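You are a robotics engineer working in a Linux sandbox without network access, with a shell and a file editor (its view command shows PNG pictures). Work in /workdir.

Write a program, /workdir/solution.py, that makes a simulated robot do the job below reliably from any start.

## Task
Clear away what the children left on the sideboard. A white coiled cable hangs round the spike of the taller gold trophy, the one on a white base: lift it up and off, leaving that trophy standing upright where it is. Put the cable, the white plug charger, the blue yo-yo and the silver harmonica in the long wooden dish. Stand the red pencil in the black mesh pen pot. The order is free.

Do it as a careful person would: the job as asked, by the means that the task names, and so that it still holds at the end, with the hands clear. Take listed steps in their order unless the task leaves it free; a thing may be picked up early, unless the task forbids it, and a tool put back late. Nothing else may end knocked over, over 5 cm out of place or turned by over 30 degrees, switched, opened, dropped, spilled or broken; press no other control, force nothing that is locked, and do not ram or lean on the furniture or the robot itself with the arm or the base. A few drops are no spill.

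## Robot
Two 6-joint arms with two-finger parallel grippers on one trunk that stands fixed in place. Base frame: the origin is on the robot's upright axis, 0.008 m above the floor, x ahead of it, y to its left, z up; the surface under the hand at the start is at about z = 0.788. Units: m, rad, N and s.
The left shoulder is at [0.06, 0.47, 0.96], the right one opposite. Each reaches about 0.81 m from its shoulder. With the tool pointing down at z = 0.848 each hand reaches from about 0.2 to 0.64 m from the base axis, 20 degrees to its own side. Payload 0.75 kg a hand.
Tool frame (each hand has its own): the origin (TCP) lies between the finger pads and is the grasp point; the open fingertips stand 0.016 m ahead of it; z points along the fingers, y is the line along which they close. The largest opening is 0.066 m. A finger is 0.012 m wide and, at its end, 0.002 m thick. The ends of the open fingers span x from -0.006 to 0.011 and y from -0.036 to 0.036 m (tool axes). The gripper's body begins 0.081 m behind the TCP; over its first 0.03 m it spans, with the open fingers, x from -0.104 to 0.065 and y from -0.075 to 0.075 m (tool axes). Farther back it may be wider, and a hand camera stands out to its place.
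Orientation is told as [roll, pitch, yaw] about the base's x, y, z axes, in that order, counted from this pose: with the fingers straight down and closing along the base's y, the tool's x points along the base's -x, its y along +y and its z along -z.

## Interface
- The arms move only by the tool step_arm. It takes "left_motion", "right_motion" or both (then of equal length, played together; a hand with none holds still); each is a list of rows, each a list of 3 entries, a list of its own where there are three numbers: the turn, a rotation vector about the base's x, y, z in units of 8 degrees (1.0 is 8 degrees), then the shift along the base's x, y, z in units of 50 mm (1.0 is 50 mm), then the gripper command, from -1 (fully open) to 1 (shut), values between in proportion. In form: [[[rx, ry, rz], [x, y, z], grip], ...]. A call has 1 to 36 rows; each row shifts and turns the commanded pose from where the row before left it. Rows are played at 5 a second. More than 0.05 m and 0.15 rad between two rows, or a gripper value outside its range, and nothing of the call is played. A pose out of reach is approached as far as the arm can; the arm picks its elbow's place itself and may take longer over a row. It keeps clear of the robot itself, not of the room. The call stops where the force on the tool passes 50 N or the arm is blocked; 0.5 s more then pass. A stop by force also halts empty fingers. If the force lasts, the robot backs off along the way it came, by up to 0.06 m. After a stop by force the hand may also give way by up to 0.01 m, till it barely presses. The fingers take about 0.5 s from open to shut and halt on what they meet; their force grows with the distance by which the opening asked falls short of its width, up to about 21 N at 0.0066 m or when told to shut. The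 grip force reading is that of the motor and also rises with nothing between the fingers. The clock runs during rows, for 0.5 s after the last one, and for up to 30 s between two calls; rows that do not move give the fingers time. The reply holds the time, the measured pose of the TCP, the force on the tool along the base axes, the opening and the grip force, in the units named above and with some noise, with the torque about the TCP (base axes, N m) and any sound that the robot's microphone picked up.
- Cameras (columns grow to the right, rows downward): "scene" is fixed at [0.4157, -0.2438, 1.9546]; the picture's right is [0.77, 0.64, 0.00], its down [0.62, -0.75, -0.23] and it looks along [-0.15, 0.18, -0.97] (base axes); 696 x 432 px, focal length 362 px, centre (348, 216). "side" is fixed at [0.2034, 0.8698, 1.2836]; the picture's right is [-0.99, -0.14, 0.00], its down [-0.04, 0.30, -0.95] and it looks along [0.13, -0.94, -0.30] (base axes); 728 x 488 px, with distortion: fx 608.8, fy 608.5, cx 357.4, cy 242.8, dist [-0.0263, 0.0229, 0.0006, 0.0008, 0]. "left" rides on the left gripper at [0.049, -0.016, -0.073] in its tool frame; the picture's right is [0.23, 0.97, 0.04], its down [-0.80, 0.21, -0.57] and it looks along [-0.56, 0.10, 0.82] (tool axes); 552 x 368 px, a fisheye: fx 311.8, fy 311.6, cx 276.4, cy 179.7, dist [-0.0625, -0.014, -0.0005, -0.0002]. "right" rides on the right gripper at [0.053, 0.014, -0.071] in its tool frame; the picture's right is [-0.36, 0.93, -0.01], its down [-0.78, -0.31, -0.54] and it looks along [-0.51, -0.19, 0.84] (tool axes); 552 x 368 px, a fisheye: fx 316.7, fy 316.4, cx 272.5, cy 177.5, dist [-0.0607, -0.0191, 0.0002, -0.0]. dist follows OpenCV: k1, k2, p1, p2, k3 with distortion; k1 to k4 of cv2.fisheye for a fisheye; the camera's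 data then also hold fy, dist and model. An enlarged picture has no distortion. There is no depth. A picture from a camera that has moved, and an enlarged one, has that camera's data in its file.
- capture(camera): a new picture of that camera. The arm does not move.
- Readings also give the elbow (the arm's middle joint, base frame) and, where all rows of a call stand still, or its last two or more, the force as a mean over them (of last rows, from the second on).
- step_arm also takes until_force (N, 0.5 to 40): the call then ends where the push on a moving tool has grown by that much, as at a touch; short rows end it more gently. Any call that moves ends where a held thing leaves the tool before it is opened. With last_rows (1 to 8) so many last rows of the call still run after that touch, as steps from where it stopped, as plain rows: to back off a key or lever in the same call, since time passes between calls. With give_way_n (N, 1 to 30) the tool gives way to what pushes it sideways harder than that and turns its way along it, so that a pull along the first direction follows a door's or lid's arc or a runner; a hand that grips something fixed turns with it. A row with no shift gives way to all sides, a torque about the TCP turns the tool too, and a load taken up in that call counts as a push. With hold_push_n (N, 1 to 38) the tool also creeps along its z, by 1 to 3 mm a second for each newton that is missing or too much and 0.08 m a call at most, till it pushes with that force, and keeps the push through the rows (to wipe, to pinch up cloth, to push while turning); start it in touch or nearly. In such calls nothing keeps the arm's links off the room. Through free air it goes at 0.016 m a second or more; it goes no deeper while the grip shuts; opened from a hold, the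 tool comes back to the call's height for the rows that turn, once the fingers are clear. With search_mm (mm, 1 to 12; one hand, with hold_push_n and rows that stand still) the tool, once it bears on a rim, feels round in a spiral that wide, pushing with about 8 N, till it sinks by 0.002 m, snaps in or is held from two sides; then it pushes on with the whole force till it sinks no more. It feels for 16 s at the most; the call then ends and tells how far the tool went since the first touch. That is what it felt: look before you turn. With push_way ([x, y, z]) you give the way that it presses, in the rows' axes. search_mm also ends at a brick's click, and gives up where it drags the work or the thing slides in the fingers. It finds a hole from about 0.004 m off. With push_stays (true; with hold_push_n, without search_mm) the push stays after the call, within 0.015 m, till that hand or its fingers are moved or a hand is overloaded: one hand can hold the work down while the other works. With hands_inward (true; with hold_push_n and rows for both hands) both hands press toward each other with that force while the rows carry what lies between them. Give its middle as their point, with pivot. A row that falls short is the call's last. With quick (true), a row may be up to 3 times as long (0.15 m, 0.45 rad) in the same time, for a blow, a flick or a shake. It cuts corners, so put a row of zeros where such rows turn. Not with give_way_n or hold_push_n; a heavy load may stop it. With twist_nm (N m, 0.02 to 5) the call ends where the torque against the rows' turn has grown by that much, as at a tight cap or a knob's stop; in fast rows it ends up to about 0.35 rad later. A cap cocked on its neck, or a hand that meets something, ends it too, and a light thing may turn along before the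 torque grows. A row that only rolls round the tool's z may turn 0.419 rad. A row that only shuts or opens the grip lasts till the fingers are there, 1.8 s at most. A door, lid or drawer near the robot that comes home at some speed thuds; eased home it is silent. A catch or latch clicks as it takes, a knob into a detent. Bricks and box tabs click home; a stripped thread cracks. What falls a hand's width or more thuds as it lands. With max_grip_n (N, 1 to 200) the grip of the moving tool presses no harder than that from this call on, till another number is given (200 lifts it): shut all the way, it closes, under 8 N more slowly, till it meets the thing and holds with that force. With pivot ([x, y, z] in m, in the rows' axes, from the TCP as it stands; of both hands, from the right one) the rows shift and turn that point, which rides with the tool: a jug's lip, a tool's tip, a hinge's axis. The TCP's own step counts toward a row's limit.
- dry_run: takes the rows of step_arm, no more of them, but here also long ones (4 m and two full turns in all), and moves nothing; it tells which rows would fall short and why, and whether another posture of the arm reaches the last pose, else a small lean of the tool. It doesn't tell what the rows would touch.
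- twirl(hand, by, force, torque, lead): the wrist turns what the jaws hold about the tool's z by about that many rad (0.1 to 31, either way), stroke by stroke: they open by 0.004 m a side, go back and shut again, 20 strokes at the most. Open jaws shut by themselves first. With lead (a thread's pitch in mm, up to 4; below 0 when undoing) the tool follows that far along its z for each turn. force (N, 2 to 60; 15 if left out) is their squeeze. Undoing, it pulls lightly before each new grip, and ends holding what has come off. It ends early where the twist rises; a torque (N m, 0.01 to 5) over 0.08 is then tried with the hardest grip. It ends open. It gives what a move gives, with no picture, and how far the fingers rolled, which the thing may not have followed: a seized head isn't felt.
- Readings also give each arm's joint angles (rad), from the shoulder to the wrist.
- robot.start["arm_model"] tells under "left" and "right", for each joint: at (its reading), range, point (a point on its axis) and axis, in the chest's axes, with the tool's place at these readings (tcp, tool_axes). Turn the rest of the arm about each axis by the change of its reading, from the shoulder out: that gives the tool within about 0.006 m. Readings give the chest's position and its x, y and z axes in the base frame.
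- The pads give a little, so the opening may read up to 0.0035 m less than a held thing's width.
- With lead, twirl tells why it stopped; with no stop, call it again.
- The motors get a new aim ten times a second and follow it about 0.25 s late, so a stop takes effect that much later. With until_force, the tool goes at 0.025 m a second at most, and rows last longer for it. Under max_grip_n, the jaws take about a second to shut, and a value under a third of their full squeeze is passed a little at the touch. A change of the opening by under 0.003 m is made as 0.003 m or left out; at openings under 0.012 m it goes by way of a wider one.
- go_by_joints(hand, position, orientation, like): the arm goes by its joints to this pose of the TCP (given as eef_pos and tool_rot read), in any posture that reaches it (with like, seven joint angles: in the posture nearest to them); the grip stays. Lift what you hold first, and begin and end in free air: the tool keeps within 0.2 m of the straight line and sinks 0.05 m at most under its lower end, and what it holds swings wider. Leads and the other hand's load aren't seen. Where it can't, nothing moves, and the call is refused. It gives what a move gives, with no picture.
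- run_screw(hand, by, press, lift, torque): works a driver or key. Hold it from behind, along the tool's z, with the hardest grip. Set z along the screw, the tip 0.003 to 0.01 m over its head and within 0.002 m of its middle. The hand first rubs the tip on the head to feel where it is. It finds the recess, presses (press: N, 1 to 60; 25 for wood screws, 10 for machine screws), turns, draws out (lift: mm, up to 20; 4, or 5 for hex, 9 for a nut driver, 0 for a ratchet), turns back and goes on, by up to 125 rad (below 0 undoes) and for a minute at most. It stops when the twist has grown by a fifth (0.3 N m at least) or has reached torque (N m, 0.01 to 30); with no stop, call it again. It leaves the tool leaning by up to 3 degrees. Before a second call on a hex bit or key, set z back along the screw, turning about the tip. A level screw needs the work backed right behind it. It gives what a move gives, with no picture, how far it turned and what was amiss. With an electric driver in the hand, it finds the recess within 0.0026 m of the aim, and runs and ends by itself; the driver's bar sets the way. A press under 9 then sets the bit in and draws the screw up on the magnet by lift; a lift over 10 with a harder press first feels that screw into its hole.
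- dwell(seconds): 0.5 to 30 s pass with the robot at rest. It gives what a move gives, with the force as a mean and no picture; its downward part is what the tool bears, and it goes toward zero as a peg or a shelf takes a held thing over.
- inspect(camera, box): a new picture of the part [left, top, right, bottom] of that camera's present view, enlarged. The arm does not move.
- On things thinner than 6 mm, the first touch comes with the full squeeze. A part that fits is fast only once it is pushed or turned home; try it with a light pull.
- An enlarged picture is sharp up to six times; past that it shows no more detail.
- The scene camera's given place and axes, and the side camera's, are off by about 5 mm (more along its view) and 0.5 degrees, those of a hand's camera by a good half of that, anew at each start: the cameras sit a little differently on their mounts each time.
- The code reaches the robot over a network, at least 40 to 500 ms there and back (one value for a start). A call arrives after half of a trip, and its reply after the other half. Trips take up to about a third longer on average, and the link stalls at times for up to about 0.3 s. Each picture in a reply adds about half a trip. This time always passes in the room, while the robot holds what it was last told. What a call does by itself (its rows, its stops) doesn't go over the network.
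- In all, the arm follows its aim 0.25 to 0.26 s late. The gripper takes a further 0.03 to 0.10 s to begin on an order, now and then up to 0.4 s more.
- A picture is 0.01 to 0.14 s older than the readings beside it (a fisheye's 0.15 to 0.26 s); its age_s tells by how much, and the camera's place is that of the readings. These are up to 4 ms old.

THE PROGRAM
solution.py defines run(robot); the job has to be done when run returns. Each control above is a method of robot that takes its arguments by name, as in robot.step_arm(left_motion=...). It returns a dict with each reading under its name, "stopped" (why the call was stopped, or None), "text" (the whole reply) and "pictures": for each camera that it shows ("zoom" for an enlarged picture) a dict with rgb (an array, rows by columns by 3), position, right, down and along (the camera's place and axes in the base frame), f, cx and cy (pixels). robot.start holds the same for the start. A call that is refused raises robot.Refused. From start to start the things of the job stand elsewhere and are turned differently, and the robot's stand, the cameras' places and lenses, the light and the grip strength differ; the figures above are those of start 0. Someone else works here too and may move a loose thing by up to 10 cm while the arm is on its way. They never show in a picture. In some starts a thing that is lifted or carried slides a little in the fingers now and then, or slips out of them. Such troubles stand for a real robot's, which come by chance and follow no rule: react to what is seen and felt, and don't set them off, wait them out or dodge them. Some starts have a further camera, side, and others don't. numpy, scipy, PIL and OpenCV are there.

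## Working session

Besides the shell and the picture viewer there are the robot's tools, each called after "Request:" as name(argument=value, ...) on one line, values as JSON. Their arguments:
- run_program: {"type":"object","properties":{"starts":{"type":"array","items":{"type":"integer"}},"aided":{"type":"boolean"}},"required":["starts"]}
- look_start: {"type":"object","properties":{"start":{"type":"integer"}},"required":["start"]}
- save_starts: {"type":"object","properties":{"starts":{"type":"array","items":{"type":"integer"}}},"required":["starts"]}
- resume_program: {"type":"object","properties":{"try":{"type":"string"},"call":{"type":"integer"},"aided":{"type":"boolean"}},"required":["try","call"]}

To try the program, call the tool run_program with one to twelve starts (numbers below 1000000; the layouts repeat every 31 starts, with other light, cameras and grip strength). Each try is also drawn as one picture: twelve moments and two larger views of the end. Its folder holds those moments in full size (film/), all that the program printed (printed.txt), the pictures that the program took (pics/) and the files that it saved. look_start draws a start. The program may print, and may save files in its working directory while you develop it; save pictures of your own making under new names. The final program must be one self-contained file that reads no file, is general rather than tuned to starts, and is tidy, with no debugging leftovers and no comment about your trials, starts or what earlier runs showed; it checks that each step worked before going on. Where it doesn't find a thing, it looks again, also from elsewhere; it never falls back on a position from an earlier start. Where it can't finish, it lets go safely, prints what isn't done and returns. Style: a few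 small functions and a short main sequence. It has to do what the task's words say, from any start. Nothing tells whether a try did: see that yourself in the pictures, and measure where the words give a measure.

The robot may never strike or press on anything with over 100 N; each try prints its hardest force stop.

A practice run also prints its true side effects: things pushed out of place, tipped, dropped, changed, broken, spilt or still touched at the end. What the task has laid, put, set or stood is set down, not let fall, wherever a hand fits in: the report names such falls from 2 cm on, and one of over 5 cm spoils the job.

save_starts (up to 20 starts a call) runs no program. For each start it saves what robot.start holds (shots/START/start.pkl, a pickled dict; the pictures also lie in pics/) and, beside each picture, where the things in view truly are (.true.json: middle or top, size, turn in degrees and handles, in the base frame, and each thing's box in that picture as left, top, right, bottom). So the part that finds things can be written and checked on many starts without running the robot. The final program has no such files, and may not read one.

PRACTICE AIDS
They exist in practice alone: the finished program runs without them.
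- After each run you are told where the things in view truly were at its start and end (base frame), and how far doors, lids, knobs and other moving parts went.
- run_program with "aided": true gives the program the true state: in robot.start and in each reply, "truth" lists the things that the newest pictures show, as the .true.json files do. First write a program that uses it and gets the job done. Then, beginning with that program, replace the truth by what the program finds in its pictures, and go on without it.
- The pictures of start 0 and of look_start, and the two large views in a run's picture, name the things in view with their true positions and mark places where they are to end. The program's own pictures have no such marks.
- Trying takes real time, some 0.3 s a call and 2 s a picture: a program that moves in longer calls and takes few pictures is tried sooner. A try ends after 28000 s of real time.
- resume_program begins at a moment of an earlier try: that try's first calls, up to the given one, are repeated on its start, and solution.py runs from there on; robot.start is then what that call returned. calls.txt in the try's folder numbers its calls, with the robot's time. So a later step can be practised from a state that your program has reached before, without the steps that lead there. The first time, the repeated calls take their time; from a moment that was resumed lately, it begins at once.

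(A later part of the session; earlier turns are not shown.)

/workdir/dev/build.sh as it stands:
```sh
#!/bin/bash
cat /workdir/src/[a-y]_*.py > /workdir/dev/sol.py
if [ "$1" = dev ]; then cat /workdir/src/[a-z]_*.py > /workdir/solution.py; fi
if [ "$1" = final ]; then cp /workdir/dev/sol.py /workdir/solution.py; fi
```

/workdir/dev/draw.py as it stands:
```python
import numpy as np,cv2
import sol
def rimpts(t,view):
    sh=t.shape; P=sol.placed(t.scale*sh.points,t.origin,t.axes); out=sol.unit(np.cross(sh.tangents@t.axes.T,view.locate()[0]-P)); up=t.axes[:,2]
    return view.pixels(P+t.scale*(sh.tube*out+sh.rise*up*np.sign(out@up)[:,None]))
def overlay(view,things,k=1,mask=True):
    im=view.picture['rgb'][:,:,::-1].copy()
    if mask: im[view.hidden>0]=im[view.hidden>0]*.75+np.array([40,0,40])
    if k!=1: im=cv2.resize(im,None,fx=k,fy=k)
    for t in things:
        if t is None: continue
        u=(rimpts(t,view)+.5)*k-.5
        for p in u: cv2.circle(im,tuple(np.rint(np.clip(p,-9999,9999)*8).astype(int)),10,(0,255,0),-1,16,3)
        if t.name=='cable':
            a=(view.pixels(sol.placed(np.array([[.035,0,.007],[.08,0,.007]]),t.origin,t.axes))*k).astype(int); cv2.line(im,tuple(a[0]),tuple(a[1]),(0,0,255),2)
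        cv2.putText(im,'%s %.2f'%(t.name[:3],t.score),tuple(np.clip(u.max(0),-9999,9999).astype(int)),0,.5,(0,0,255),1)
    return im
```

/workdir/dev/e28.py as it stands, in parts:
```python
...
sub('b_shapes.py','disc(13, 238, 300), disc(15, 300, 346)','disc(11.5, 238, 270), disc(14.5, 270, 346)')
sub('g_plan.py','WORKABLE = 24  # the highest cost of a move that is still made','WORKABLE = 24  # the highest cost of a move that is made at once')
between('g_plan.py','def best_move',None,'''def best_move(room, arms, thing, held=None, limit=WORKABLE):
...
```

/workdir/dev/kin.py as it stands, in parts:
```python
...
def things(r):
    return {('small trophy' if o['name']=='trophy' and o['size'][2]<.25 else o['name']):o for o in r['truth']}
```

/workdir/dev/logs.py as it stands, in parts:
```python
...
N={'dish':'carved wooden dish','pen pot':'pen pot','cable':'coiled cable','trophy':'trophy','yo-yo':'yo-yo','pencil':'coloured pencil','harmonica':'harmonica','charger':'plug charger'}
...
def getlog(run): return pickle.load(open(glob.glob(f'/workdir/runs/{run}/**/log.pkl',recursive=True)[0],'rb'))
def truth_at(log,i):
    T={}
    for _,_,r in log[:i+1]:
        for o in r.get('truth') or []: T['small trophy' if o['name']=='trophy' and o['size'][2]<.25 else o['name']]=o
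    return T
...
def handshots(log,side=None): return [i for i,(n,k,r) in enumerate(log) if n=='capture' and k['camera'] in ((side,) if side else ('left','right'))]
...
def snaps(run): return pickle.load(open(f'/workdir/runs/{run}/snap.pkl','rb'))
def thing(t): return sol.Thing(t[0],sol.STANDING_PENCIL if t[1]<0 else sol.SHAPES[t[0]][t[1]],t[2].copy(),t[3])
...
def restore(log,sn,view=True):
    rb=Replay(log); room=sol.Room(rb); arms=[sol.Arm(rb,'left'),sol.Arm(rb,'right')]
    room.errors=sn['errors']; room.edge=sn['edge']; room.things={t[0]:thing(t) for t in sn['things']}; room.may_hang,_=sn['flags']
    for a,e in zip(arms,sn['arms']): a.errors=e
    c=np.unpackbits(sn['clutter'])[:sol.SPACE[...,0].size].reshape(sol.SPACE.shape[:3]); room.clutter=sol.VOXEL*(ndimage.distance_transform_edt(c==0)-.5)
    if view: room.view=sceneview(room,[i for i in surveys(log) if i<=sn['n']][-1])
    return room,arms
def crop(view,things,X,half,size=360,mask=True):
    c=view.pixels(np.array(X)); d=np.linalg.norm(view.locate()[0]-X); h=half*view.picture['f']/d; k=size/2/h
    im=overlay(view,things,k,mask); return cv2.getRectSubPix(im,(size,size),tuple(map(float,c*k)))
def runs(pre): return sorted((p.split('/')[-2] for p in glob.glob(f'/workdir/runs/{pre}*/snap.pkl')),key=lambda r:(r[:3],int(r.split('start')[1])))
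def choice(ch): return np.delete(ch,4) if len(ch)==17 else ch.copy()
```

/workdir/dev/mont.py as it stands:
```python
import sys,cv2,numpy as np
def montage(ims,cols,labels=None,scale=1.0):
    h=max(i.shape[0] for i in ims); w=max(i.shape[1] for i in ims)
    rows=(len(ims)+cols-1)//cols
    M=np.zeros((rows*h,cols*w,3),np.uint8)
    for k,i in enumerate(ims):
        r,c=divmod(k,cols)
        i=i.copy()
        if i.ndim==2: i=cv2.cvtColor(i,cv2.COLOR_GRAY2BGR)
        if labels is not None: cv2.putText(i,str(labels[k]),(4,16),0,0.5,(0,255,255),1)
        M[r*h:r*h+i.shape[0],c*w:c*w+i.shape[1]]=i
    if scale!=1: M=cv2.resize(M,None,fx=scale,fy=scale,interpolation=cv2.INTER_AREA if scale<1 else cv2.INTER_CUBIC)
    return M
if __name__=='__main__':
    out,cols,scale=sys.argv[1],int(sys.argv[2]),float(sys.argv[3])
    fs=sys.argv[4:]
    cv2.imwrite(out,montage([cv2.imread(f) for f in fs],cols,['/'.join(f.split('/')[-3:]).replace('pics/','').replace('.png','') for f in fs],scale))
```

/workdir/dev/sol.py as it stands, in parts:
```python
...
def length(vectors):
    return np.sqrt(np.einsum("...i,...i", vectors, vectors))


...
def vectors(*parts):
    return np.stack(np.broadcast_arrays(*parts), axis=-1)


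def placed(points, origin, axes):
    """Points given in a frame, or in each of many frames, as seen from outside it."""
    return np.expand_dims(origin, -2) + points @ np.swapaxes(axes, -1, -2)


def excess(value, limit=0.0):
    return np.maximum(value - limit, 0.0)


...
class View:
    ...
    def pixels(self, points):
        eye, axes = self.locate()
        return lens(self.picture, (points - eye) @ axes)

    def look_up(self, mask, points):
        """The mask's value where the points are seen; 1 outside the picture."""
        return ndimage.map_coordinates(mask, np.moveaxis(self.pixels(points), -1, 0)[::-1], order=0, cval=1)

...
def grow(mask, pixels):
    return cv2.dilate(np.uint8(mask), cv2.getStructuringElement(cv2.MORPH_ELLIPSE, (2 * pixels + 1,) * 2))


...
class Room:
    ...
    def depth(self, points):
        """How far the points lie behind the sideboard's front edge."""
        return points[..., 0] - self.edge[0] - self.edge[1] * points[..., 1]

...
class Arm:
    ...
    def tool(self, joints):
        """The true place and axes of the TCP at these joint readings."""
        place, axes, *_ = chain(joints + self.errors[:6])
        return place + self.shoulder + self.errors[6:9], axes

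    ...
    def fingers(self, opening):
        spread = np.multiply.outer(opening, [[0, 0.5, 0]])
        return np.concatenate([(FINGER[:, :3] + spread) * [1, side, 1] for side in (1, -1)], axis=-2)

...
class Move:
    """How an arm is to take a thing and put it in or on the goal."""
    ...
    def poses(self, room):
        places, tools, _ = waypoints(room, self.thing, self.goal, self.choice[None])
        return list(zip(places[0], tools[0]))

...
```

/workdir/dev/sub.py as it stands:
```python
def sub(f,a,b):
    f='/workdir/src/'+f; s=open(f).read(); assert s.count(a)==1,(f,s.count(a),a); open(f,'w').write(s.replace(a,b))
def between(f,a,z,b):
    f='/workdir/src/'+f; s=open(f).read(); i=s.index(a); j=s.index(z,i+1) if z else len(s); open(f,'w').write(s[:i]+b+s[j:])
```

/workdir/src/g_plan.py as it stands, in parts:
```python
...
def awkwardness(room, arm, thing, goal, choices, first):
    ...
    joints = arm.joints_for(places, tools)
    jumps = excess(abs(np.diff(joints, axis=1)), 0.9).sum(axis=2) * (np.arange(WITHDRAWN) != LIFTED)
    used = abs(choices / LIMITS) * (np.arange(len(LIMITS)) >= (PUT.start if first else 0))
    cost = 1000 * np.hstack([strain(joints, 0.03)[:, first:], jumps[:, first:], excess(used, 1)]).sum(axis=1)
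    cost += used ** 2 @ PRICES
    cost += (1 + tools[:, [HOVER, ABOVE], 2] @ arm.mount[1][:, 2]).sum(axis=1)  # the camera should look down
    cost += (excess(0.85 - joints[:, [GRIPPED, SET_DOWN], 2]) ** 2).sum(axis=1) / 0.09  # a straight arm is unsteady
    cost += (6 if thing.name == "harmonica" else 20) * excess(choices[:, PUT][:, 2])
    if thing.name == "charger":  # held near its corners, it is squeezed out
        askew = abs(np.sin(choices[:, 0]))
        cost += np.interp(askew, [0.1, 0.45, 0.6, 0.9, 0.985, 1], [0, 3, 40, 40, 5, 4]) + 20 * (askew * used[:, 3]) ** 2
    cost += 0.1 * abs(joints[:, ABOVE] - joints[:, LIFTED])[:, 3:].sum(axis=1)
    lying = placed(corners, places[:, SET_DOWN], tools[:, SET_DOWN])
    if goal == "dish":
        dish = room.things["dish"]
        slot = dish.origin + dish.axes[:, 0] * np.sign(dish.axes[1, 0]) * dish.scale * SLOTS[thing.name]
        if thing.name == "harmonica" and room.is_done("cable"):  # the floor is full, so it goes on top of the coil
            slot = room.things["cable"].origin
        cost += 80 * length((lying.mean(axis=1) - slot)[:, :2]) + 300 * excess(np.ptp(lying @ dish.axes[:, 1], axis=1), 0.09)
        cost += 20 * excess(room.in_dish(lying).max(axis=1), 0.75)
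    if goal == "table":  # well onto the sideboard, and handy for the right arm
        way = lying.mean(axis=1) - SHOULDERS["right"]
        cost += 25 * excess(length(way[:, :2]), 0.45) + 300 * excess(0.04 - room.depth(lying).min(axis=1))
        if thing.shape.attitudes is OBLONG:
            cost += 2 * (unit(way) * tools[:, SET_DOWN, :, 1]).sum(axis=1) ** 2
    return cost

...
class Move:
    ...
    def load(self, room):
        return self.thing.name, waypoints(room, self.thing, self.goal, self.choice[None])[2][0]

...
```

View /workdir/view/m1.png

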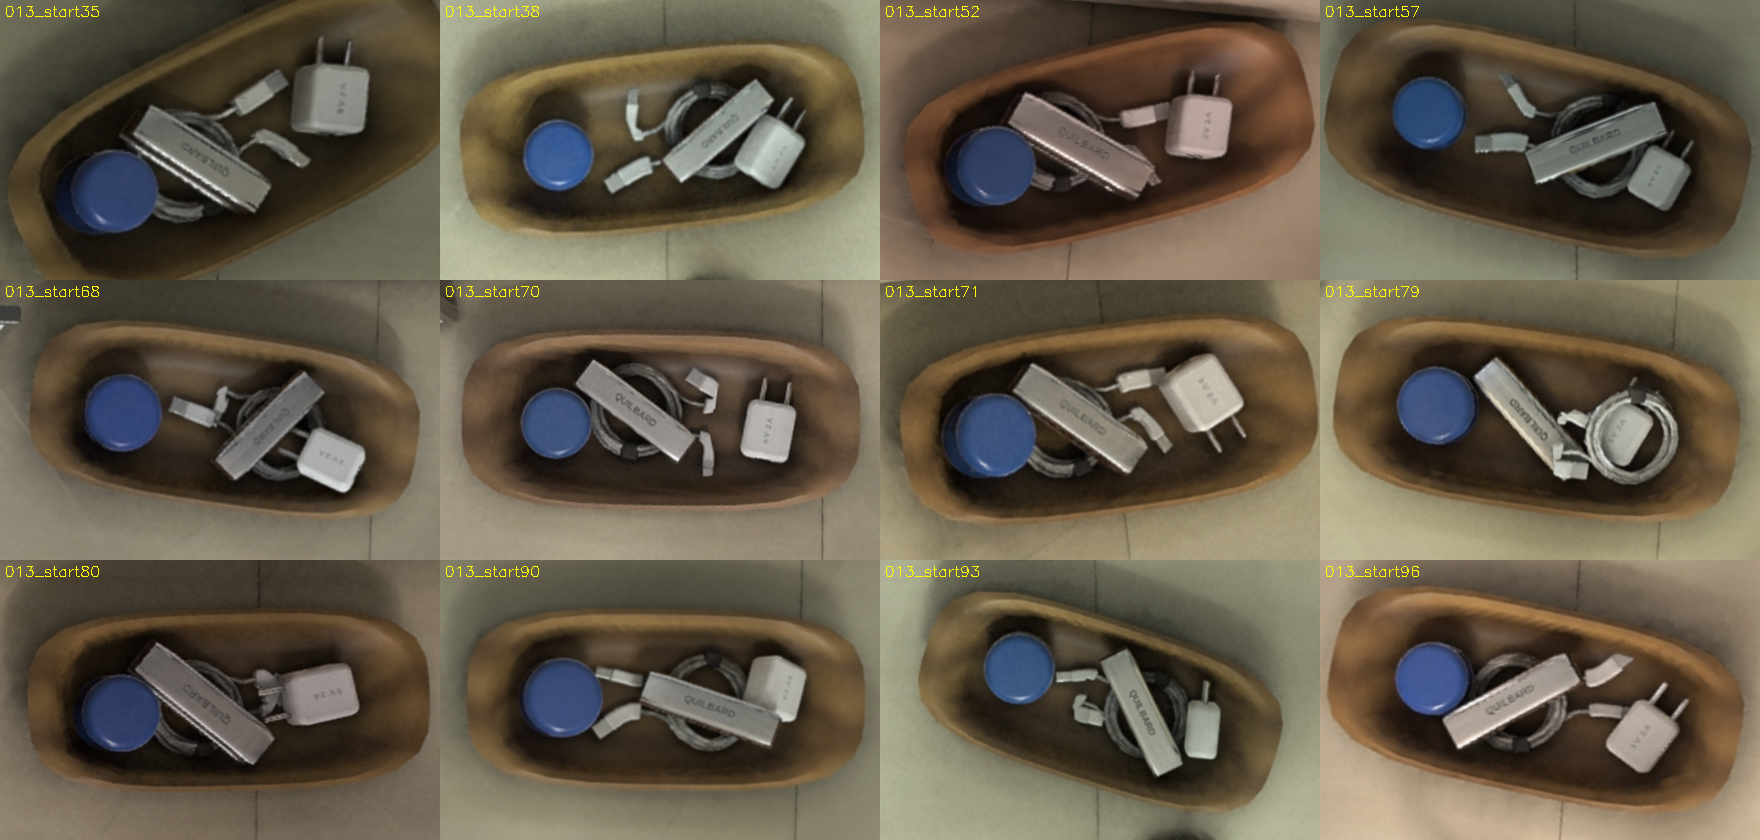

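```bash
cd /workdir/dev && grep -h MOVE ../runs/013_start79/notes.txt ../runs/013_start93/notes.txt; grep -h "MOVE.*charger" ../runs/013_start*/notes.txt | cut -c1-100; cat > t35.py <<'E'
from logs import *
# z miss at each grip, calibration results
for run in [r for p in sys.argv[1:] for r in runs(p)]:
    log=getlog(run); S=snaps(run); sn=S[1]; T=truth_at(log,sn['n'])
    L=open(f'/workdir/runs/{run}/notes.txt').read().split('\n'); line=''; cur=None
    for l in L:
        if 'MOVE' in l: cur=l.split()[3][0]+':'+l.split()[4][:3]
        elif 'slide' in l and cur:
            z=float(l.split('[')[2].split(']')[0].split()[2])
            if cur[2:] in('cab','pen'): line+=' %s %.1f'%(cur,z)
            cur=None
    print('%-12s'%run,'table %5.1f'%((.795+sn['errors'][6]-T['carved wooden dish']['foot_top_z'][0])*1e3),'cam',sn['errors'][:3]*1e3,line)
E
python3 t35.py 010 012 013; cat > t36.py <<'E'
from logs import *
run,name,a,b=sys.argv[1],sys.argv[2],int(sys.argv[3]),int(sys.argv[4]); log=getlog(run); S=snaps(run); room,arms=restore(log,S[1],False)
for i in range(a,b+1):
    n,k,r=log[i]; o=truth_at(log,i)[N[name]]
    if n=='step_arm':
        arm=arms[list(k)[0][0]=='r']; arm.reply=r; P,A=arm.tool(arm.joints)
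        print(i,'tips',(P+A@sol.FINGERTIPS)*1e3,'w %.1f'%(arm.width*1e3),'|',np.array(o['centre'])*1e3,np.array(o['size'])*1e3,o.get('yaw'),np.array(o.get('foot_top_z',[]))*1e3)
E
python3 t36.py 013_start79 charger 168 176;python3 t36.py 013_start79 cable 105 111; python3 t36.py 013_start93 charger 183 191; python3 t36.py 013_start93 charger 203 211
```

```text
[66 159.3] MOVE left cable table 7.8 [-1.14, -0.06, -1.04, 0.28, 0.35, 0.0, -0.07, 0.05, 0.02, -0.01, -0.55, -0.19, -0.09, 0.16, 0.04, -2.48]
[100 230.8] MOVE right cable dish 1.2 [-1.43, 0.06, -0.41, -0.04, 0.0, 0.03, -0.02, 0.24, -0.0, 0.0, 0.18, 0.09, -0.65, 0.07, -0.06, -1.57]
[117 256.3] MOVE right cable dish 1.1 [-1.37, 0.03, -0.48, -0.05, 0.03, 0.1, -0.04, 0.05, -0.0, 0.01, 0.18, 0.0, -0.39, 0.04, -0.05, -1.68]
[134 282.4] MOVE left yo-yo dish 2.9 [-1.31, 0.04, -0.47, 0.11, -0.46, -0.06, 0.06, -0.07, -0.0, 0.0, 0.73, -0.04, -0.15, 0.05, -0.14, -2.3]
[163 329.3] MOVE left charger dish 11.9 [-1.55, -0.04, 0.73, -0.02, 0.08, -0.08, 0.02, -0.11, -0.0, -0.0, -0.71, 0.24, -0.18, -0.24, -0.03, 0.88]
[181 368.4] MOVE left charger dish 8.9 [0.02, -0.0, 0.65, -0.18, 0.41, -0.03, -0.06, -0.28, 0.0, 0.02, -0.57, 0.1, -0.1, -0.16, -0.14, -0.63]
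[211 427.2] MOVE right harmonica dish 3.7 [-1.15, -0.04, 0.28, 0.06, -0.1, -0.06, 0.02, 0.17, -0.0, 0.0, 0.04, 0.04, -0.23, 0.08, -0.11, 0.63]
[240 468.9] MOVE left pencil pen pot 3.0 [2.66, 0.85, 0.41, -0.02, -0.02, -0.04, 0.03, 0.15, -0.0, 0.03, 0.28, -0.22, -0.69, 0.08, -0.0, -1.54]
[271 521.6] MOVE right cable dish 11.1 [-2.33, -0.02, 0.01, -0.04, 0.09, 0.02, 0.05, 0.02, -0.01, 0.0, -0.62, 0.07, 0.21, 0.24, -0.05, 1.62]
[70 173.0] MOVE left cable table 14.9 [-1.52, -0.01, -1.05, 0.3, -0.01, -0.14, -0.09, -0.16, 0.0, 0.0, 0.23, 0.23, -0.0, 0.2, 0.06, -2.11]
[104 233.6] MOVE right cable dish 2.0 [0.55, -0.08, -0.56, 0.05, -0.03, 0.01, 0.02, -0.05, 0.0, -0.0, -0.32, 0.09, -0.93, 0.13, -0.01, 1.13]
[136 298.8] MOVE right yo-yo dish 1.5 [-0.11, 0.0, -0.32, -0.04, -0.16, -0.05, 0.05, -0.18, -0.0, 0.01, 0.66, -0.02, -0.13, -0.07, -0.04, -1.71]
[148 324.6] MOVE right yo-yo dish 1.3 [-0.6, -0.02, -0.3, 0.04, -0.07, -0.03, 0.05, -0.07, -0.0, -0.0, 0.66, 0.02, -0.36, -0.05, -0.01, -0.98]
[178 378.8] MOVE right charger dish 6.9 [3.16, 0.21, 0.62, 0.16, 0.27, -0.01, 0.07, -0.09, -0.01, -0.01, -0.74, 0.29, 0.01, 0.2, -0.25, -0.08]
[198 418.3] MOVE right charger dish 6.2 [3.13, 0.29, 0.43, -0.04, -0.24, 0.02, 0.14, -0.05, -0.02, 0.0, -0.73, 0.38, -0.01, 0.25, -0.17, 0.73]
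[218 459.7] MOVE right harmonica dish 3.5 [-0.55, -0.06, -0.08, -0.0, -0.02, -0.02, 0.03, 0.05, 0.0, -0.0, -0.36, 0.04, 0.39, -0.03, 0.07, 0.35]
[248 503.5] MOVE right pencil pen pot 2.2 [2.04, 0.76, 0.51, 0.02, 0.0, -0.03, 0.03, 0.03, -0.0, 0.0, 0.02, 0.15, -0.09, -0.03, 0.01, 1.2]
[281 558.8] MOVE right charger dish 7.7 [-3.06, -0.04, 0.42, 0.06, 0.47, 0.0, 0.07, -0.16, 0.02, -0.03, -0.8, -0.1, 0.0, 0.11, 0.16, -0.22]
[148 296.8] MOVE right charger dish 3.9 [-3.2, -0.23, -0.51, -0.13, -0.51, -0.11, -0.22, -0.28, 0.0,
[159 378.7] MOVE left charger table 2.4 [-0.03, -0.02, -0.05, 0.11, 0.01, -0.0, 0.0, -0.03, -0.01, 0
[186 435.5] MOVE right charger dish 5.8 [-3.1, 0.03, 0.04, 0.06, 0.2, 0.01, 0.08, -0.07, -0.01, -0.0
[152 316.4] MOVE left charger table 4.0 [-0.07, 0.06, -0.0, 0.2, 0.12, 0.03, 0.02, -0.08, -0.01, -0.
[178 382.9] MOVE right charger dish 3.4 [3.14, 0.24, -0.3, 0.09, -0.44, -0.07, 0.01, -0.38, 0.0, 0.0
[151 318.1] MOVE right charger dish 7.0 [-0.09, -0.05, 0.1, -0.28, -0.33, 0.07, -0.1, -0.04, 0.01, -
[177 364.9] MOVE left charger table 2.9 [3.08, -0.09, 0.02, 0.19, 0.02, 0.02, -0.14, -0.07, -0.0, 0.
[203 424.8] MOVE right charger dish 5.6 [-3.04, 0.32, -0.15, -0.0, -0.35, 0.02, -0.06, 0.09, 0.0, -0
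[170 365.0] MOVE right charger dish 10.5 [1.58, -0.02, 0.57, -0.05, 0.23, 0.1, 0.01, 0.14, 0.0, 0.0,
[160 321.1] MOVE left charger table 4.3 [-3.14, -0.08, -0.46, 0.0, 0.02, 0.05, -0.02, 0.0, -0.0, -0.
[187 375.1] MOVE right charger dish 4.4 [-3.05, 0.23, 0.53, -0.17, -0.43, -0.04, 0.09, 0.29, 0.0, 0.
[163 329.3] MOVE left charger dish 11.9 [-1.55, -0.04, 0.73, -0.02, 0.08, -0.08, 0.02, -0.11, -0.0, 
[181 368.4] MOVE left charger dish 8.9 [0.02, -0.0, 0.65, -0.18, 0.41, -0.03, -0.06, -0.28, 0.0, 0.0
[168 341.9] MOVE right charger dish 9.0 [-3.04, 0.32, 0.28, 0.3, -0.32, -0.0, -0.15, -0.05, -0.0, -0
[154 381.2] MOVE right charger dish 7.3 [3.06, 0.31, 0.63, -0.04, -0.17, -0.0, -0.03, 0.18, -0.01, -
[178 378.8] MOVE right charger dish 6.9 [3.16, 0.21, 0.62, 0.16, 0.27, -0.01, 0.07, -0.09, -0.01, -0
[198 418.3] MOVE right charger dish 6.2 [3.13, 0.29, 0.43, -0.04, -0.24, 0.02, 0.14, -0.05, -0.02, 0
[281 558.8] MOVE right charger dish 7.7 [-3.06, -0.04, 0.42, 0.06, 0.47, 0.0, 0.07, -0.16, 0.02, -0.
[153 336.8] MOVE left charger table 10.9 [-1.48, -0.0, -0.71, -0.01, -0.03, -0.01, -0.04, 0.05, -0.0
[176 400.2] MOVE right charger dish 2.7 [-0.01, -0.01, -0.3, 0.19, 0.36, 0.04, 0.06, 0.05, -0.0, -0.
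010_start15  table  -1.8 cam [-0.7  0.1 -2.4]  l:cab 1.9 r:cab 4.6 r:pen 3.5
010_start16  table  -2.4 cam [ 0.6 -0.9  7.7]  l:cab 2.1 r:cab 2.2 r:pen 2.1
010_start19  table  -1.0 cam [0.5 0.8 4.1]  l:cab 0.9 r:cab 0.0 r:pen 2.2
010_start20  table  -0.7 cam [ 2.6 -0.5  6.9]  l:cab -1.3 r:cab 3.2 r:pen 1.5
010_start21  table  -2.0 cam [0. 0. 0.]  l:cab 1.1 r:cab -0.7 l:pen 2.2
010_start22  table  -1.3 cam [1.5 1.3 1.3]  l:cab 1.0 r:cab 0.9 r:pen 3.0 r:pen 3.2
010_start23  table  -1.0 cam [ 1.2 -0.9  6.7]  l:cab 2.7 r:cab 0.3 r:pen 2.9
010_start24  table  -0.3 cam [ 0.4 -0.5  6.2]  l:cab -0.4 r:cab 3.0 r:pen 3.0
010_start25  table  -1.2 cam [-2.  -1.8  3.8]  l:cab 0.9 r:cab 0.1 r:pen 3.0
010_start26  table  -2.7 cam [ 2.3 -1.8  3.5]  l:cab -0.0 r:cab 0.5 r:pen 3.3
010_start27  table  -0.6 cam [ 1.  -0.6  3.8]  l:cab 6.2 r:cab 0.8 r:pen 1.6
010_start29  table  -2.1 cam [-1.3 -1.1 -1.4]  l:cab 0.8 r:cab 0.8 r:pen 3.7
012_start16  table  -2.5 cam [ 0.2 -0.6  5.8]  l:cab 2.5 r:cab -0.1 r:pen 2.2
012_start22  table  -0.9 cam [1.3 1.1 0.2]  l:cab 0.6 r:cab 0.1 r:pen 2.9
012_start30  table   0.4 cam [ 3.  -0.3  2.9]  l:cab 7.4 r:cab 0.2 r:pen 0.2
012_start32  table  -1.1 cam [-1.7 -0.2  2.4]  l:cab -2.2 r:cab -0.0 r:pen 3.3
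012_start33  table  -0.5 cam [-0.3 -0.6  0.1]  l:cab -1.6 r:cab -0.7 r:pen 1.1
012_start37  table  -1.0 cam [-0.6  3.6 -4.3]  l:cab -0.2 r:cab -0.3 r:pen 0.9
012_start39  table  -2.6 cam [1.5 2.8 5.1]  l:cab 0.2 r:cab 0.5 r:pen 2.9
012_start40  table  -0.3 cam [-3.3  2.8 -3.7]  l:cab 2.4 r:cab -0.8 r:pen 0.7
012_start48  table  -6.0 cam [-2.  -2.6  5.6]  l:cab 8.3 r:cab 2.7 l:pen 4.1 r:pen 5.1
012_start49  table   6.0 cam [0. 0. 0.]  l:cab -0.6 r:cab -0.3 r:pen 3.4
012_start59  table  -2.7 cam [-0.4 -0.2 -2.6]  l:cab 0.3 r:cab 0.1 r:pen 2.3
012_start65  table  -4.1 cam [ 3.  -0.2  3.1]  l:cab 0.7 r:cab 5.1 r:pen 2.7
013_start35  table  -2.1 cam [ 1.1 -0.9  2.6]  l:cab 0.0 r:cab -0.1 r:pen 2.5
013_start38  table   0.3 cam [0.9 0.6 1.7]  l:cab 0.4 r:cab -0.8 r:pen 1.9
013_start52  table  -0.3 cam [-2.7  1.3 -1.6]  l:cab 0.1 r:cab 0.1 l:pen 4.6
013_start57  table  -2.1 cam [0.3 0.  2.7]  l:cab 0.2 r:cab 0.8 l:pen 2.4
013_start68  table  -1.0 cam [-2.2 -0.9 -1.6]  l:cab -0.4 r:cab -0.6 r:pen 2.5
013_start70  table  -2.0 cam [2.1 4.3 1.9]  l:cab 0.7 r:cab -0.0 r:pen 1.2
013_start71  table  -2.4 cam [ 0.2 -1.3  5.6]  l:cab 0.1 r:cab 0.5 r:pen 3.3
013_start79  table  -5.1 cam [-0.2 -0.5 -0.1]  l:cab -0.6 r:cab 9.9 r:cab 9.5 l:pen 2.4 r:cab 2.3
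013_start80  table  -0.2 cam [ 1.   0.3 -0.4]  l:cab 3.7 r:cab 1.2 r:pen 1.3
013_start90  table  -3.2 cam [ 2.6 -0.2  2.2]  l:cab -0.2 r:cab 1.2 r:pen 3.4
013_start93  table  -0.8 cam [-0.1  1.3 -0.3]  l:cab -1.0 r:cab 0.5 r:pen 3.4
013_start96  table  -9.0 cam [0. 0. 0.]  l:cab 0.3 r:cab 2.4 r:pen 2.9
168 tips [471.6 207.5 871.5] w 66.0 | [493. 226. 816.] [65. 38. 25.] 120.0 [804. 829.]
169 tips [478.9 210.2 859.7] w 66.0 | [442. 255. 816.] [65. 38. 25.] 118.0 [804. 829.]
170 tips [482.3 214.8 843.2] w 66.0 | [427. 263. 816.] [65. 38. 25.] 118.0 [804. 829.]
171 tips [490.2 216.3 831.4] w 66.0 | [427. 263. 816.] [65. 38. 25.] 118.0 [804. 829.]
172 tips [495.9 219.  818.3] w 66.0 | [427. 263. 816.] [65. 38. 25.] 118.0 [804. 829.]
173 tips [497.4 218.8 817.3] w 0.0 | [427. 263. 816.] [65. 38. 25.] 118.0 [804. 829.]
174 tips [497.5 218.7 817.5] w 62.9 | [427. 263. 816.] [65. 38. 25.] 118.0 [804. 829.]
175 tips [470.6 204.7 869.6] w 62.9 | [427. 263. 816.] [65. 38. 25.] 118.0 [804. 829.]
176 tips [  64.5  250.9 1033. ] w 62.9 | [427. 263. 816.] [65. 38. 25.] 118.0 [804. 829.]
183 tips [406.3 124.4 850.5] w 47.7 | [412. 140. 799.] [58. 34. 22.] -130.0 [787. 810.]
184 tips [408.6 128.3 835.2] w 47.7 | [412. 140. 799.] [58. 34. 22.] -130.0 [787. 810.]
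185 tips [410.6 134.5 822.2] w 47.7 | [412. 140. 799.] [58. 34. 22.] -130.0 [787. 810.]
186 tips [413.8 139.5 810.5] w 47.7 | [412. 140. 799.] [58. 34. 22.] -130.0 [787. 810.]
187 tips [416.3 144.6 796.9] w 47.7 | [412. 140. 799.] [58. 34. 22.] -130.0 [787. 810.]
188 tips [416.6 144.7 797.1] w 34.4 | [412. 139. 799.] [58. 34. 22.] -129.0 [787. 810.]
189 tips [410.3 133.3 815.1] w 34.4 | [406. 128. 817.] [58. 34. 22.] -130.0 [805. 828.]
190 tips [412.1 132.5 860.5] w 0.0 | [401.  89. 799.] [58. 34. 22.] -133.0 [787. 810.]
191 tips [  87.7 -273.5 1031.2] w 0.0 | [401.  89. 799.] [58. 34. 22.] -133.0 [787. 810.]
203 tips [395.6  86.8 848.7] w 47.7 | [401.  89. 799.] [58. 34. 22.] -133.0 [787. 810.]
204 tips [398.2  88.3 832.5] w 47.7 | [401.  89. 799.] [58. 34. 22.] -133.0 [787. 810.]
205 tips [402.4  91.4 820.9] w 47.7 | [401.  89. 799.] [58. 34. 22.] -133.0 [787. 810.]
206 tips [403.6  92.5 806.5] w 47.7 | [401.  89. 799.] [58. 34. 22.] -133.0 [787. 810.]
207 tips [408.3  94.5 793.9] w 47.7 | [401.  89. 799.] [58. 34. 22.] -133.0 [787. 810.]
208 tips [409.6  94.7 794.4] w 32.8 | [403.  89. 799.] [58. 34. 22.] -133.0 [788. 810.]
209 tips [391.4  99.4 811.1] w 32.8 | [385.  93. 816.] [58. 34. 22.] -134.0 [804. 828.]
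210 tips [392.8  97.6 855. ] w 0.0 | [356.  96. 804.] [58. 34. 22.] -168.0 [787. 821.]
211 tips [  85.5 -272.  1032.5] w 0.0 | [356.  96. 804.] [58. 34. 22.] -168.0 [787. 821.]Traceback (most recent call last):
  File "/workdir/dev/t36.py", line 7, in <module>
    print(i,'tips',(P+A@sol.FINGERTIPS)*1e3,'w %.1f'%(arm.width*1e3),'|',np.array(o['centre'])*1e3,np.array(o['size'])*1e3,o.get('yaw'),np.array(o.get('foot_top_z',[]))*1e3)
                                                                                                            ~^^^^^^^^
KeyError: 'size'
```

```bash
cd /workdir/dev && cat > v30.py <<'E'
from logs import *
ims=[];lab=[]
for run in [r for p in sys.argv[1:] for r in runs(p)]:
    log=getlog(run); S=snaps(run)
    for k,sn in enumerate(S):
        if sn['tag']=='move' and sn['move'][1][0]=='cable' and sn['move'][1][2][2]<.9:
            room,arms=restore(log,sn); side,th,goal,ch,cost=sn['move']; m=sol.Move(arms[side=='right'],thing(th),goal,choice(ch),cost)
            P,A=m.poses(room)[1]; X=sol.placed(m.arm.fingers(np.array(.024))[[0,1,14,15]],P,A)
            v=room.view; 
            for p in v.pixels(X): cv2.circle(v.picture['rgb'],tuple(p.round().astype(int)),2,(255,0,0),-1)
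            L=[l for l in open(f'/workdir/runs/{run}/notes.txt') if 'slide' in l and int(l[1:].split()[0])>sn['n']][0]
            ims.append(crop(v,[],m.thing.origin,.09,270,False)); lab.append(run[9:]+' '+L.split('[')[2].split(']')[0].split()[2])
cv2.imwrite('../view/m1.png',montage(ims,6,lab))
E
python3 v30.py 013 012_start65 010_start15 010_start20
```

```text
Traceback (most recent call last):
  File "/workdir/dev/v30.py", line 8, in <module>
    P,A=m.poses(room)[1]; X=sol.placed(m.arm.fingers(np.array(.024))[[0,1,14,15]],P,A)
        ~~~~~~~^^^^^^
  File "/workdir/dev/sol.py", line 1118, in poses
    places, tools, _ = waypoints(room, self.thing, self.goal, self.choice[None])
                       ~~~~~~~~~^^^^^^^^^^^^^^^^^^^^^^^^^^^^^^^^^^^^^^^^^^^^^^^^
  File "/workdir/dev/sol.py", line 1046, in waypoints
    spot, spot_axes = laid(room, thing, goal, choices[:, 1], *choices[:, PUT].T)
                      ~~~~^^^^^^^^^^^^^^^^^^^^^^^^^^^^^^^^^^^^^^^^^^^^^^^^^^^^^^
TypeError: laid() missing 1 required positional argument: 'yaw'
```

View /workdir/view/m1.png

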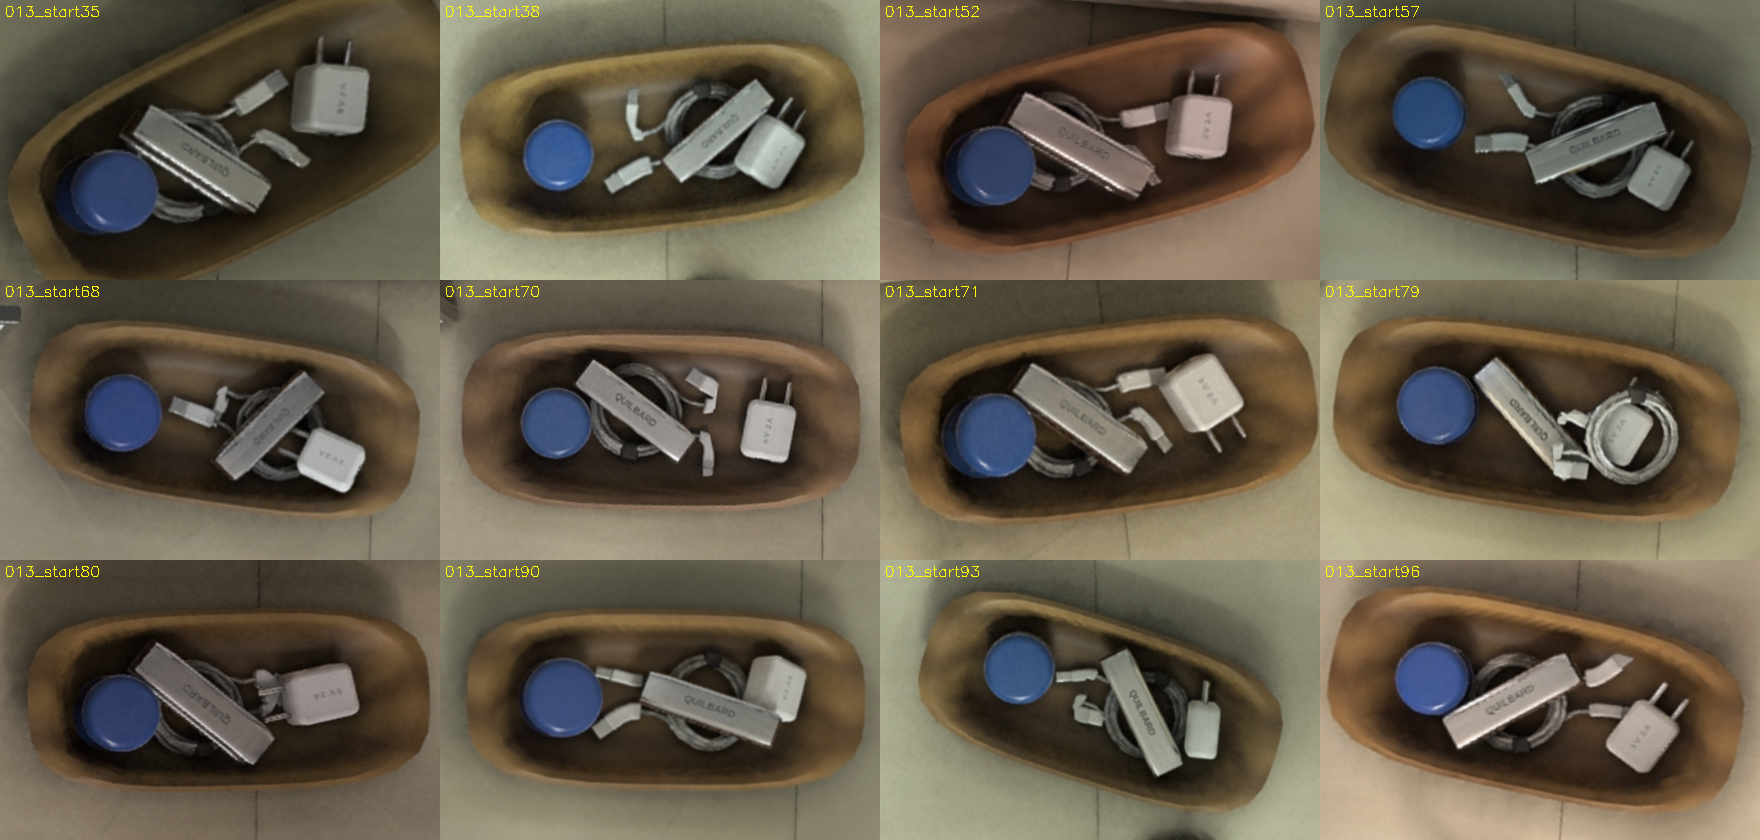

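```bash
cd /workdir/dev && python3 v30.py 013 012_start65
```

```text
(no output)
```

View /workdir/view/m1.png

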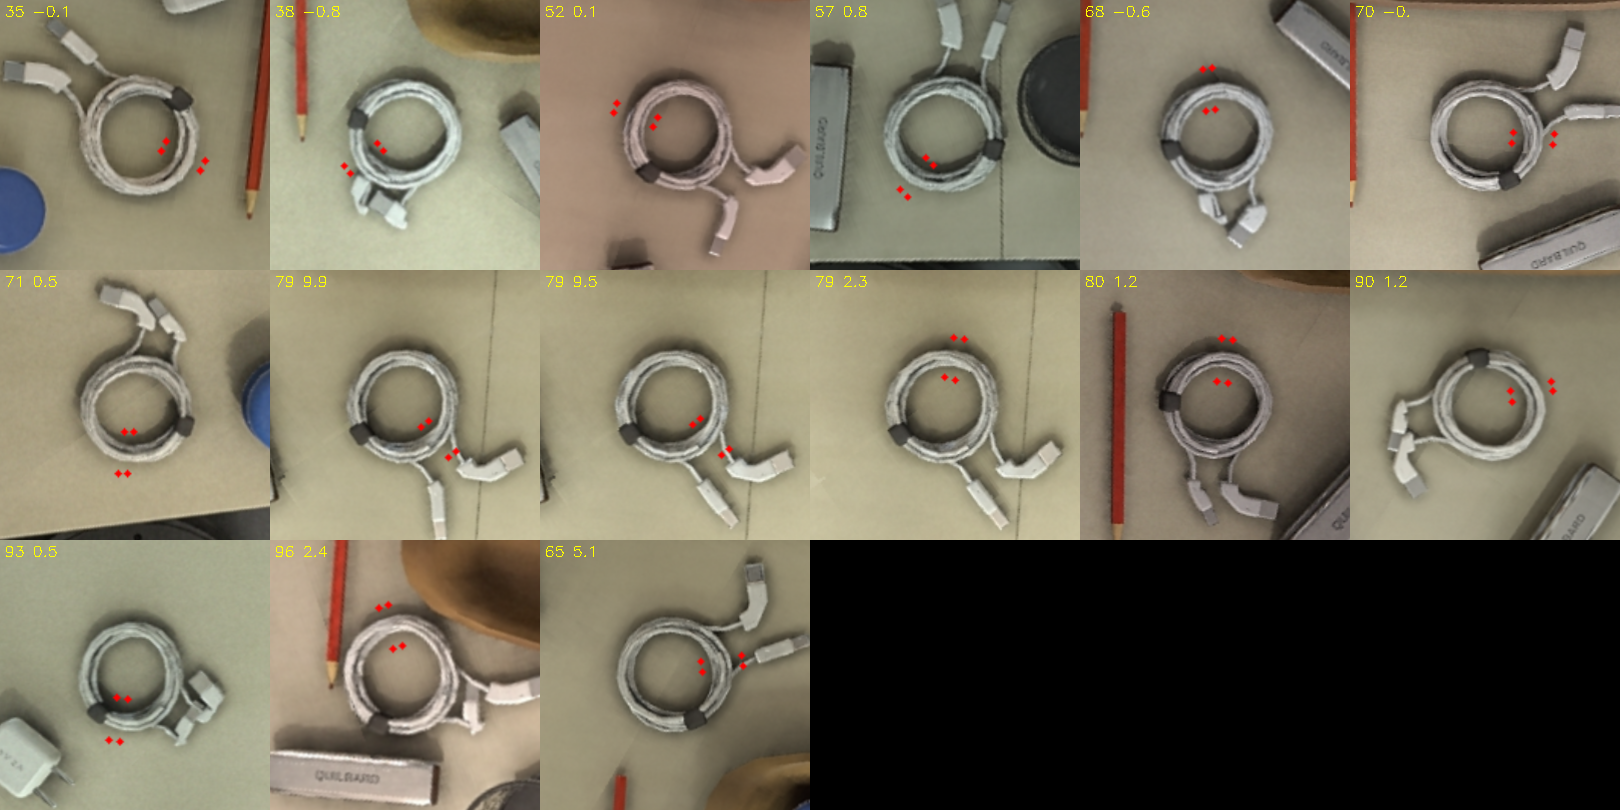

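```bash
cd /workdir/dev && cat > e29.py <<'E'
from sub import *
sub('g_plan.py','''    if thing.name == "charger":  # held near''','''    if thing.name == "cable":  # where the plugs leave the coil, a finger would land on their leads
        cost += 15 * excess(-np.sin(choices[:, 0]) * np.sign(choices[:, 1]), 0.6)
    if thing.name == "charger":  # held near''')
sub('g_plan.py','cost += 80 * length((lying.mean(axis=1) - slot)[:, :2]) + 300 *','cost += 80 * length(((lying.min(axis=1) + lying.max(axis=1)) / 2 - slot)[:, :2])\n        cost += 300 *')
E
python3 e29.py; ./build.sh; ls ../shots | wc -l; ls ../shots/0 ../shots/0/pics; cat > t37.py <<'E'
from logs import *
import json,os
for run in ['012_start39','013_start70','012_start48','013_start79','008_start0','013_start93','012_start59','013_start90']:
    p=getlog(run)[0][2]['pictures']['scene']; print(run,np.round(p['position'],3).tolist(),np.round(p['right'],2).tolist(),round(p['f']),p['cx'],p['cy'])
for s in sorted(map(int,os.listdir('../shots'))):
    st=pickle.load(open(f'../shots/{s}/start.pkl','rb')); p=st['pictures']['scene']; T=json.load(open(glob.glob(f'../shots/{s}/pics/*scene*.true.json')[0]))
    T=T if isinstance(T,list) else T.get('things',T); h,w=p['rgb'].shape[:2]; line=''
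    for o in T:
        if o['name'] in N.values() and o['name']!='trophy':
            b=o['box']; m=min(b[0],b[1],w-b[2],h-b[3])
            if m<25: line+=' %s %d'%(o['name'],m)
    miss=set(N.values())-{o['name'] for o in T}
    if line or miss: print(s,line,miss)
E
python3 t37.py
```

```text
39
../shots/0:
pics
start.pkl

../shots/0/pics:
000_left.json
000_left.png
000_left.true.json
000_right.json
000_right.png
000_right.true.json
000_scene.json
000_scene.png
000_scene.true.json
000_side.json
000_side.png
000_side.true.json
012_start39 [0.613, 0.314, 1.971] [-0.38, 0.93, 0.0] 549 348.0 216.0
013_start70 [0.548, -0.08, 1.861] [0.12, 0.99, 0.0] 480 348.0 216.0
012_start48 [0.356, 0.073, 2.052] [-0.08, -1.0, -0.01] 594 348.0 216.0
013_start79 [0.511, -0.225, 2.054] [0.82, 0.58, 0.0] 532 348.0 216.0
008_start0 [0.416, -0.244, 1.955] [0.77, 0.64, 0.0] 362 348.0 216.0
013_start93 [0.611, -0.257, 1.908] [0.7, 0.72, 0.0] 368 348.0 216.0
012_start59 [0.546, 0.218, 2.034] [-0.81, 0.59, 0.0] 594 348.0 216.0
013_start90 [0.506, 0.2, 2.043] [-0.84, 0.55, 0.0] 586 348.0 216.0
23  coiled cable 21 set()
24  carved wooden dish 18 set()
39  carved wooden dish 23 set()
```

```bash
cd /workdir/dev && cat > t38.py <<'E'
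from logs import *
rng=np.random.default_rng(0); tot={}
for run in [r for p in sys.argv[1:] for r in runs(p)]:
    log=getlog(run); S=snaps(run); sn=[s for s in S if s['tag']=='move'][0]; room,arms=restore(log,sn); line=run
    for n in ('yo-yo','charger','harmonica','pencil'):
        t=room.things[n]; a=rng.uniform(0,6.3,400); r=rng.uniform(.03,.1,400); P=t.origin+sol.vectors(r*np.cos(a),r*np.sin(a),.02); P=P[room.depth(P)>.03]
        out=room.view.look_up(sol.grow(room.view.blind,50),P).mean(); tot.setdefault(n,[]).append(out); line+=' %s %.2f'%(n,out)
    if max(v[-1] for v in tot.values())>0: print(line)
print({k:round(np.mean(v),3) for k,v in tot.items()})
E
python3 t38.py 010 012 013
```

```text
Traceback (most recent call last):
  File "/workdir/dev/t38.py", line 6, in <module>
    t=room.things[n]; a=rng.uniform(0,6.3,400); r=rng.uniform(.03,.1,400); P=t.origin+sol.vectors(r*np.cos(a),r*np.sin(a),.02); P=P[room.depth(P)>.03]
      ~~~~~~~~~~~^^^
KeyError: 'charger'
```

```bash
cd /workdir/dev && sed -i 's/        t=room.things\[n\]; a=/        t=room.things.get(n)\n        if t is None: print(run,"no",n); continue\n        a=/' t38.py && python3 t38.py 010 012 013
```

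```text
010_start21 no charger
010_start22 yo-yo 0.00 charger 0.12 harmonica 0.00 pencil 0.00
012_start22 yo-yo 0.00 charger 0.13 harmonica 0.00 pencil 0.00
012_start39 yo-yo 0.00 charger 0.09 harmonica 0.00 pencil 0.00
012_start49 no charger
012_start59 yo-yo 0.00 charger 0.27 harmonica 0.00 pencil 0.00
013_start52 yo-yo 0.02 charger 0.00 harmonica 0.00 pencil 0.00
013_start80 yo-yo 0.06 charger 0.00 harmonica 0.00 pencil 0.00
013_start90 yo-yo 0.00 charger 0.15 harmonica 0.00 pencil 0.00
{'yo-yo': np.float64(0.002), 'charger': np.float64(0.022), 'harmonica': np.float64(0.0), 'pencil': np.float64(0.0)}
```

```bash
cd /workdir/src && awk 'length>120{print FILENAME":"FNR": "length": "$0}' [a-h]*.py; cd ../dev; cat > t39.py <<'E'
from logs import *
for run in [r for p in sys.argv[1:] for r in runs(p)]:
    log=getlog(run); S=snaps(run); sn=[s for s in S if s['arms'][0].any()][0]
    print(run,[len([i for i in handshots(log,s) if i<sn['n']]) for s in ('left','right')],[l.split('adjust')[1][:26] for l in open(f'/workdir/runs/{run}/notes.txt') if 'adjust' in l][-1],end=' ;')
E
python3 t39.py 010 012 013
```

```text
b_shapes.py:67: 121:                       disc(35, 206, 214, wall=5), disc(8, 206, 238), disc(11.5, 238, 270), disc(14.5, 270, 346)], 0.06)],
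c_vision.py:177: 122:     return cable.turned(angles[0, np.argmax(plugs + np.maximum(np.roll(strap, 30), np.roll(strap, -30) * either_way_up))])
d_room.py:68: 128:         return View(picture, lambda: (eye + self.errors[:3], turn("xyz", *self.errors[3:6]) @ down), blind, self.table_points())
d_room.py:151: 131:             guess = Thing("trophy", SHAPES["trophy"][0], np.r_[cable.origin[:2], self.table, 0, 0, 0, known.scale if known else 1])
d_room.py:191: 127:         covered = np.any([unseen, *(view.cover(self.things[name]) for name in {"trophy", "cable"} & set(self.things))], axis=0)
d_room.py:192: 126:         other = np.uint8(ndimage.binary_fill_holes(cv2.morphologyEx(view.busy & ~unseen, cv2.MORPH_CLOSE, np.ones((11, 11)))))
e_arm.py:110: 126:         return middles + self.shoulder + self.errors[6:9], np.r_[FINGER[:, 3], FINGER[:, 3], body[:, 3], [0.042] * len(links)]
e_arm.py:212: 129:     nodes = start + RANDOM.random((500, 1)) * (goal - start) + RANDOM.normal(size=(500, 6)) * RANDOM.uniform(0.05, 0.6, (500, 1))
e_arm.py:213: 127:     nodes = np.vstack([start, goal, *arm.trail[-12:], nodes[(strain(nodes) == 0) & (clearance(nodes) > margin + 0.005)][:150]])
e_arm.py:223: 121:         blocked = next((leg for leg in zip(way, way[1:]) if leg not in cleared and not is_free(*nodes[list(leg)])), None)
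f_calib.py:13: 122:     sight = RANDOM.uniform(nearest, farthest, (tries, 1)) * unit(RANDOM.normal([-0.25, 0, 1], [0.1, 0.15, 0], (tries, 3)))
f_calib.py:43: 135:     brightest = np.percentile([picture["rgb"].max(axis=2) for picture in [arm.picture, *(view.picture for view in views)]], 80, axis=0)
f_calib.py:76: 126:                           for i, point in enumerate(sorted(landmarks(thing), key=lambda p: p @ room.things[name].axes[:, 0]))]
g_plan.py:7: 121:     (1, 0), (1, 0), (1, 0), (0.25, 1), (0.25, 1), (7, 0)]).T  # the new place: two coordinates, extra height, three turns
g_plan.py:26: 129:     lowest, leaning, canting = {"pencil": (-1.5 * MM, 0.85, 0.4), "cable": (1.5 * MM, 0.75, 0.6)}.get(thing.name, (4 * MM, 1, 1))
g_plan.py:40: 123:     tips = contact + excess(past_contact)[:, None] * axes[:, :, 2] + (excess(-past_contact) * -axes[:, 2, 2])[:, None] * UP
g_plan.py:75: 136:     poses = [(thing.origin, thing.axes)] * 2 + lifted(room, thing, *choices[:, LIFT].T) + [(above, spot_axes)] + [(spot, spot_axes)] * 2
g_plan.py:159: 135:         return replace(self.thing, pose=np.r_[origins[0, :2], room.table + FLOORS[self.goal], 0, 0, self.choice[-1], self.thing.scale])
h_main.py:22: 122:         views = look_at(room, arm, np.vstack([RANDOM.permutation(part)[:20] for part in (points, hidden)]), 3, 0.22, 0.35)
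h_main.py:121: 122:     """Find the thing and its goal, from elsewhere if need be, and plan its move; after setbacks a tighter one will do."""
010_start15 [6, 6]  (67, np.float64(0.51)) cp ;010_start16 [6, 6]  (69, np.float64(0.52)) cp ;010_start19 [6, 6]  (66, np.float64(0.63)) cp ;010_start20 [6, 6]  (70, np.float64(0.66)) cp ;010_start21 [6, 6]  (57, np.float64(0.81)) cp ;010_start22 [6, 6]  (60, np.float64(0.55)) cp ;010_start23 [6, 6]  (65, np.float64(0.71)) cp ;010_start24 [6, 6]  (63, np.float64(0.52)) cp ;010_start25 [6, 6]  (65, np.float64(0.77)) cp ;010_start26 [6, 6]  (72, np.float64(0.84)) cp ;010_start27 [6, 6]  (74, np.float64(0.62)) cp ;010_start29 [6, 6]  (76, np.float64(0.61)) cp ;012_start16 [6, 6]  (69, np.float64(0.47)) cp ;012_start22 [6, 6]  (61, np.float64(0.51)) cp ;012_start30 [6, 6]  (67, np.float64(0.74)) cp ;012_start32 [6, 6]  (75, np.float64(0.54)) cp ;012_start33 [6, 6]  (69, np.float64(0.65)) cp ;012_start37 [6, 6]  (66, np.float64(0.58)) cp ;012_start39 [6, 6]  (65, np.float64(0.68)) cp ;012_start40 [6, 6]  (65, np.float64(0.61)) cp ;012_start48 [6, 6]  (64, np.float64(0.96)) cp ;012_start49 [6, 6]  (54, np.float64(0.66)) cp ;012_start59 [6, 6]  (61, np.float64(0.68)) cp ;012_start65 [6, 6]  (57, np.float64(0.67)) cp ;013_start35 [6, 6]  (74, np.float64(0.6)) cpu ;013_start38 [6, 6]  (65, np.float64(0.59)) cp ;013_start52 [6, 6]  (61, np.float64(0.82)) cp ;013_start57 [6, 6]  (68, np.float64(0.79)) cp ;013_start68 [6, 6]  (66, np.float64(0.69)) cp ;013_start70 [6, 6]  (61, np.float64(0.73)) cp ;013_start71 [6, 6]  (72, np.float64(0.61)) cp ;013_start79 [6, 6]  (65, np.float64(0.94)) cp ;013_start80 [6, 6]  (68, np.float64(0.7)) cpu ;013_start90 [6, 6]  (62, np.float64(0.71)) cp ;013_start93 [6, 6]  (65, np.float64(0.63)) cp ;013_start96 [6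, 6]  (64, np.float64(0.71)) cp ;
```

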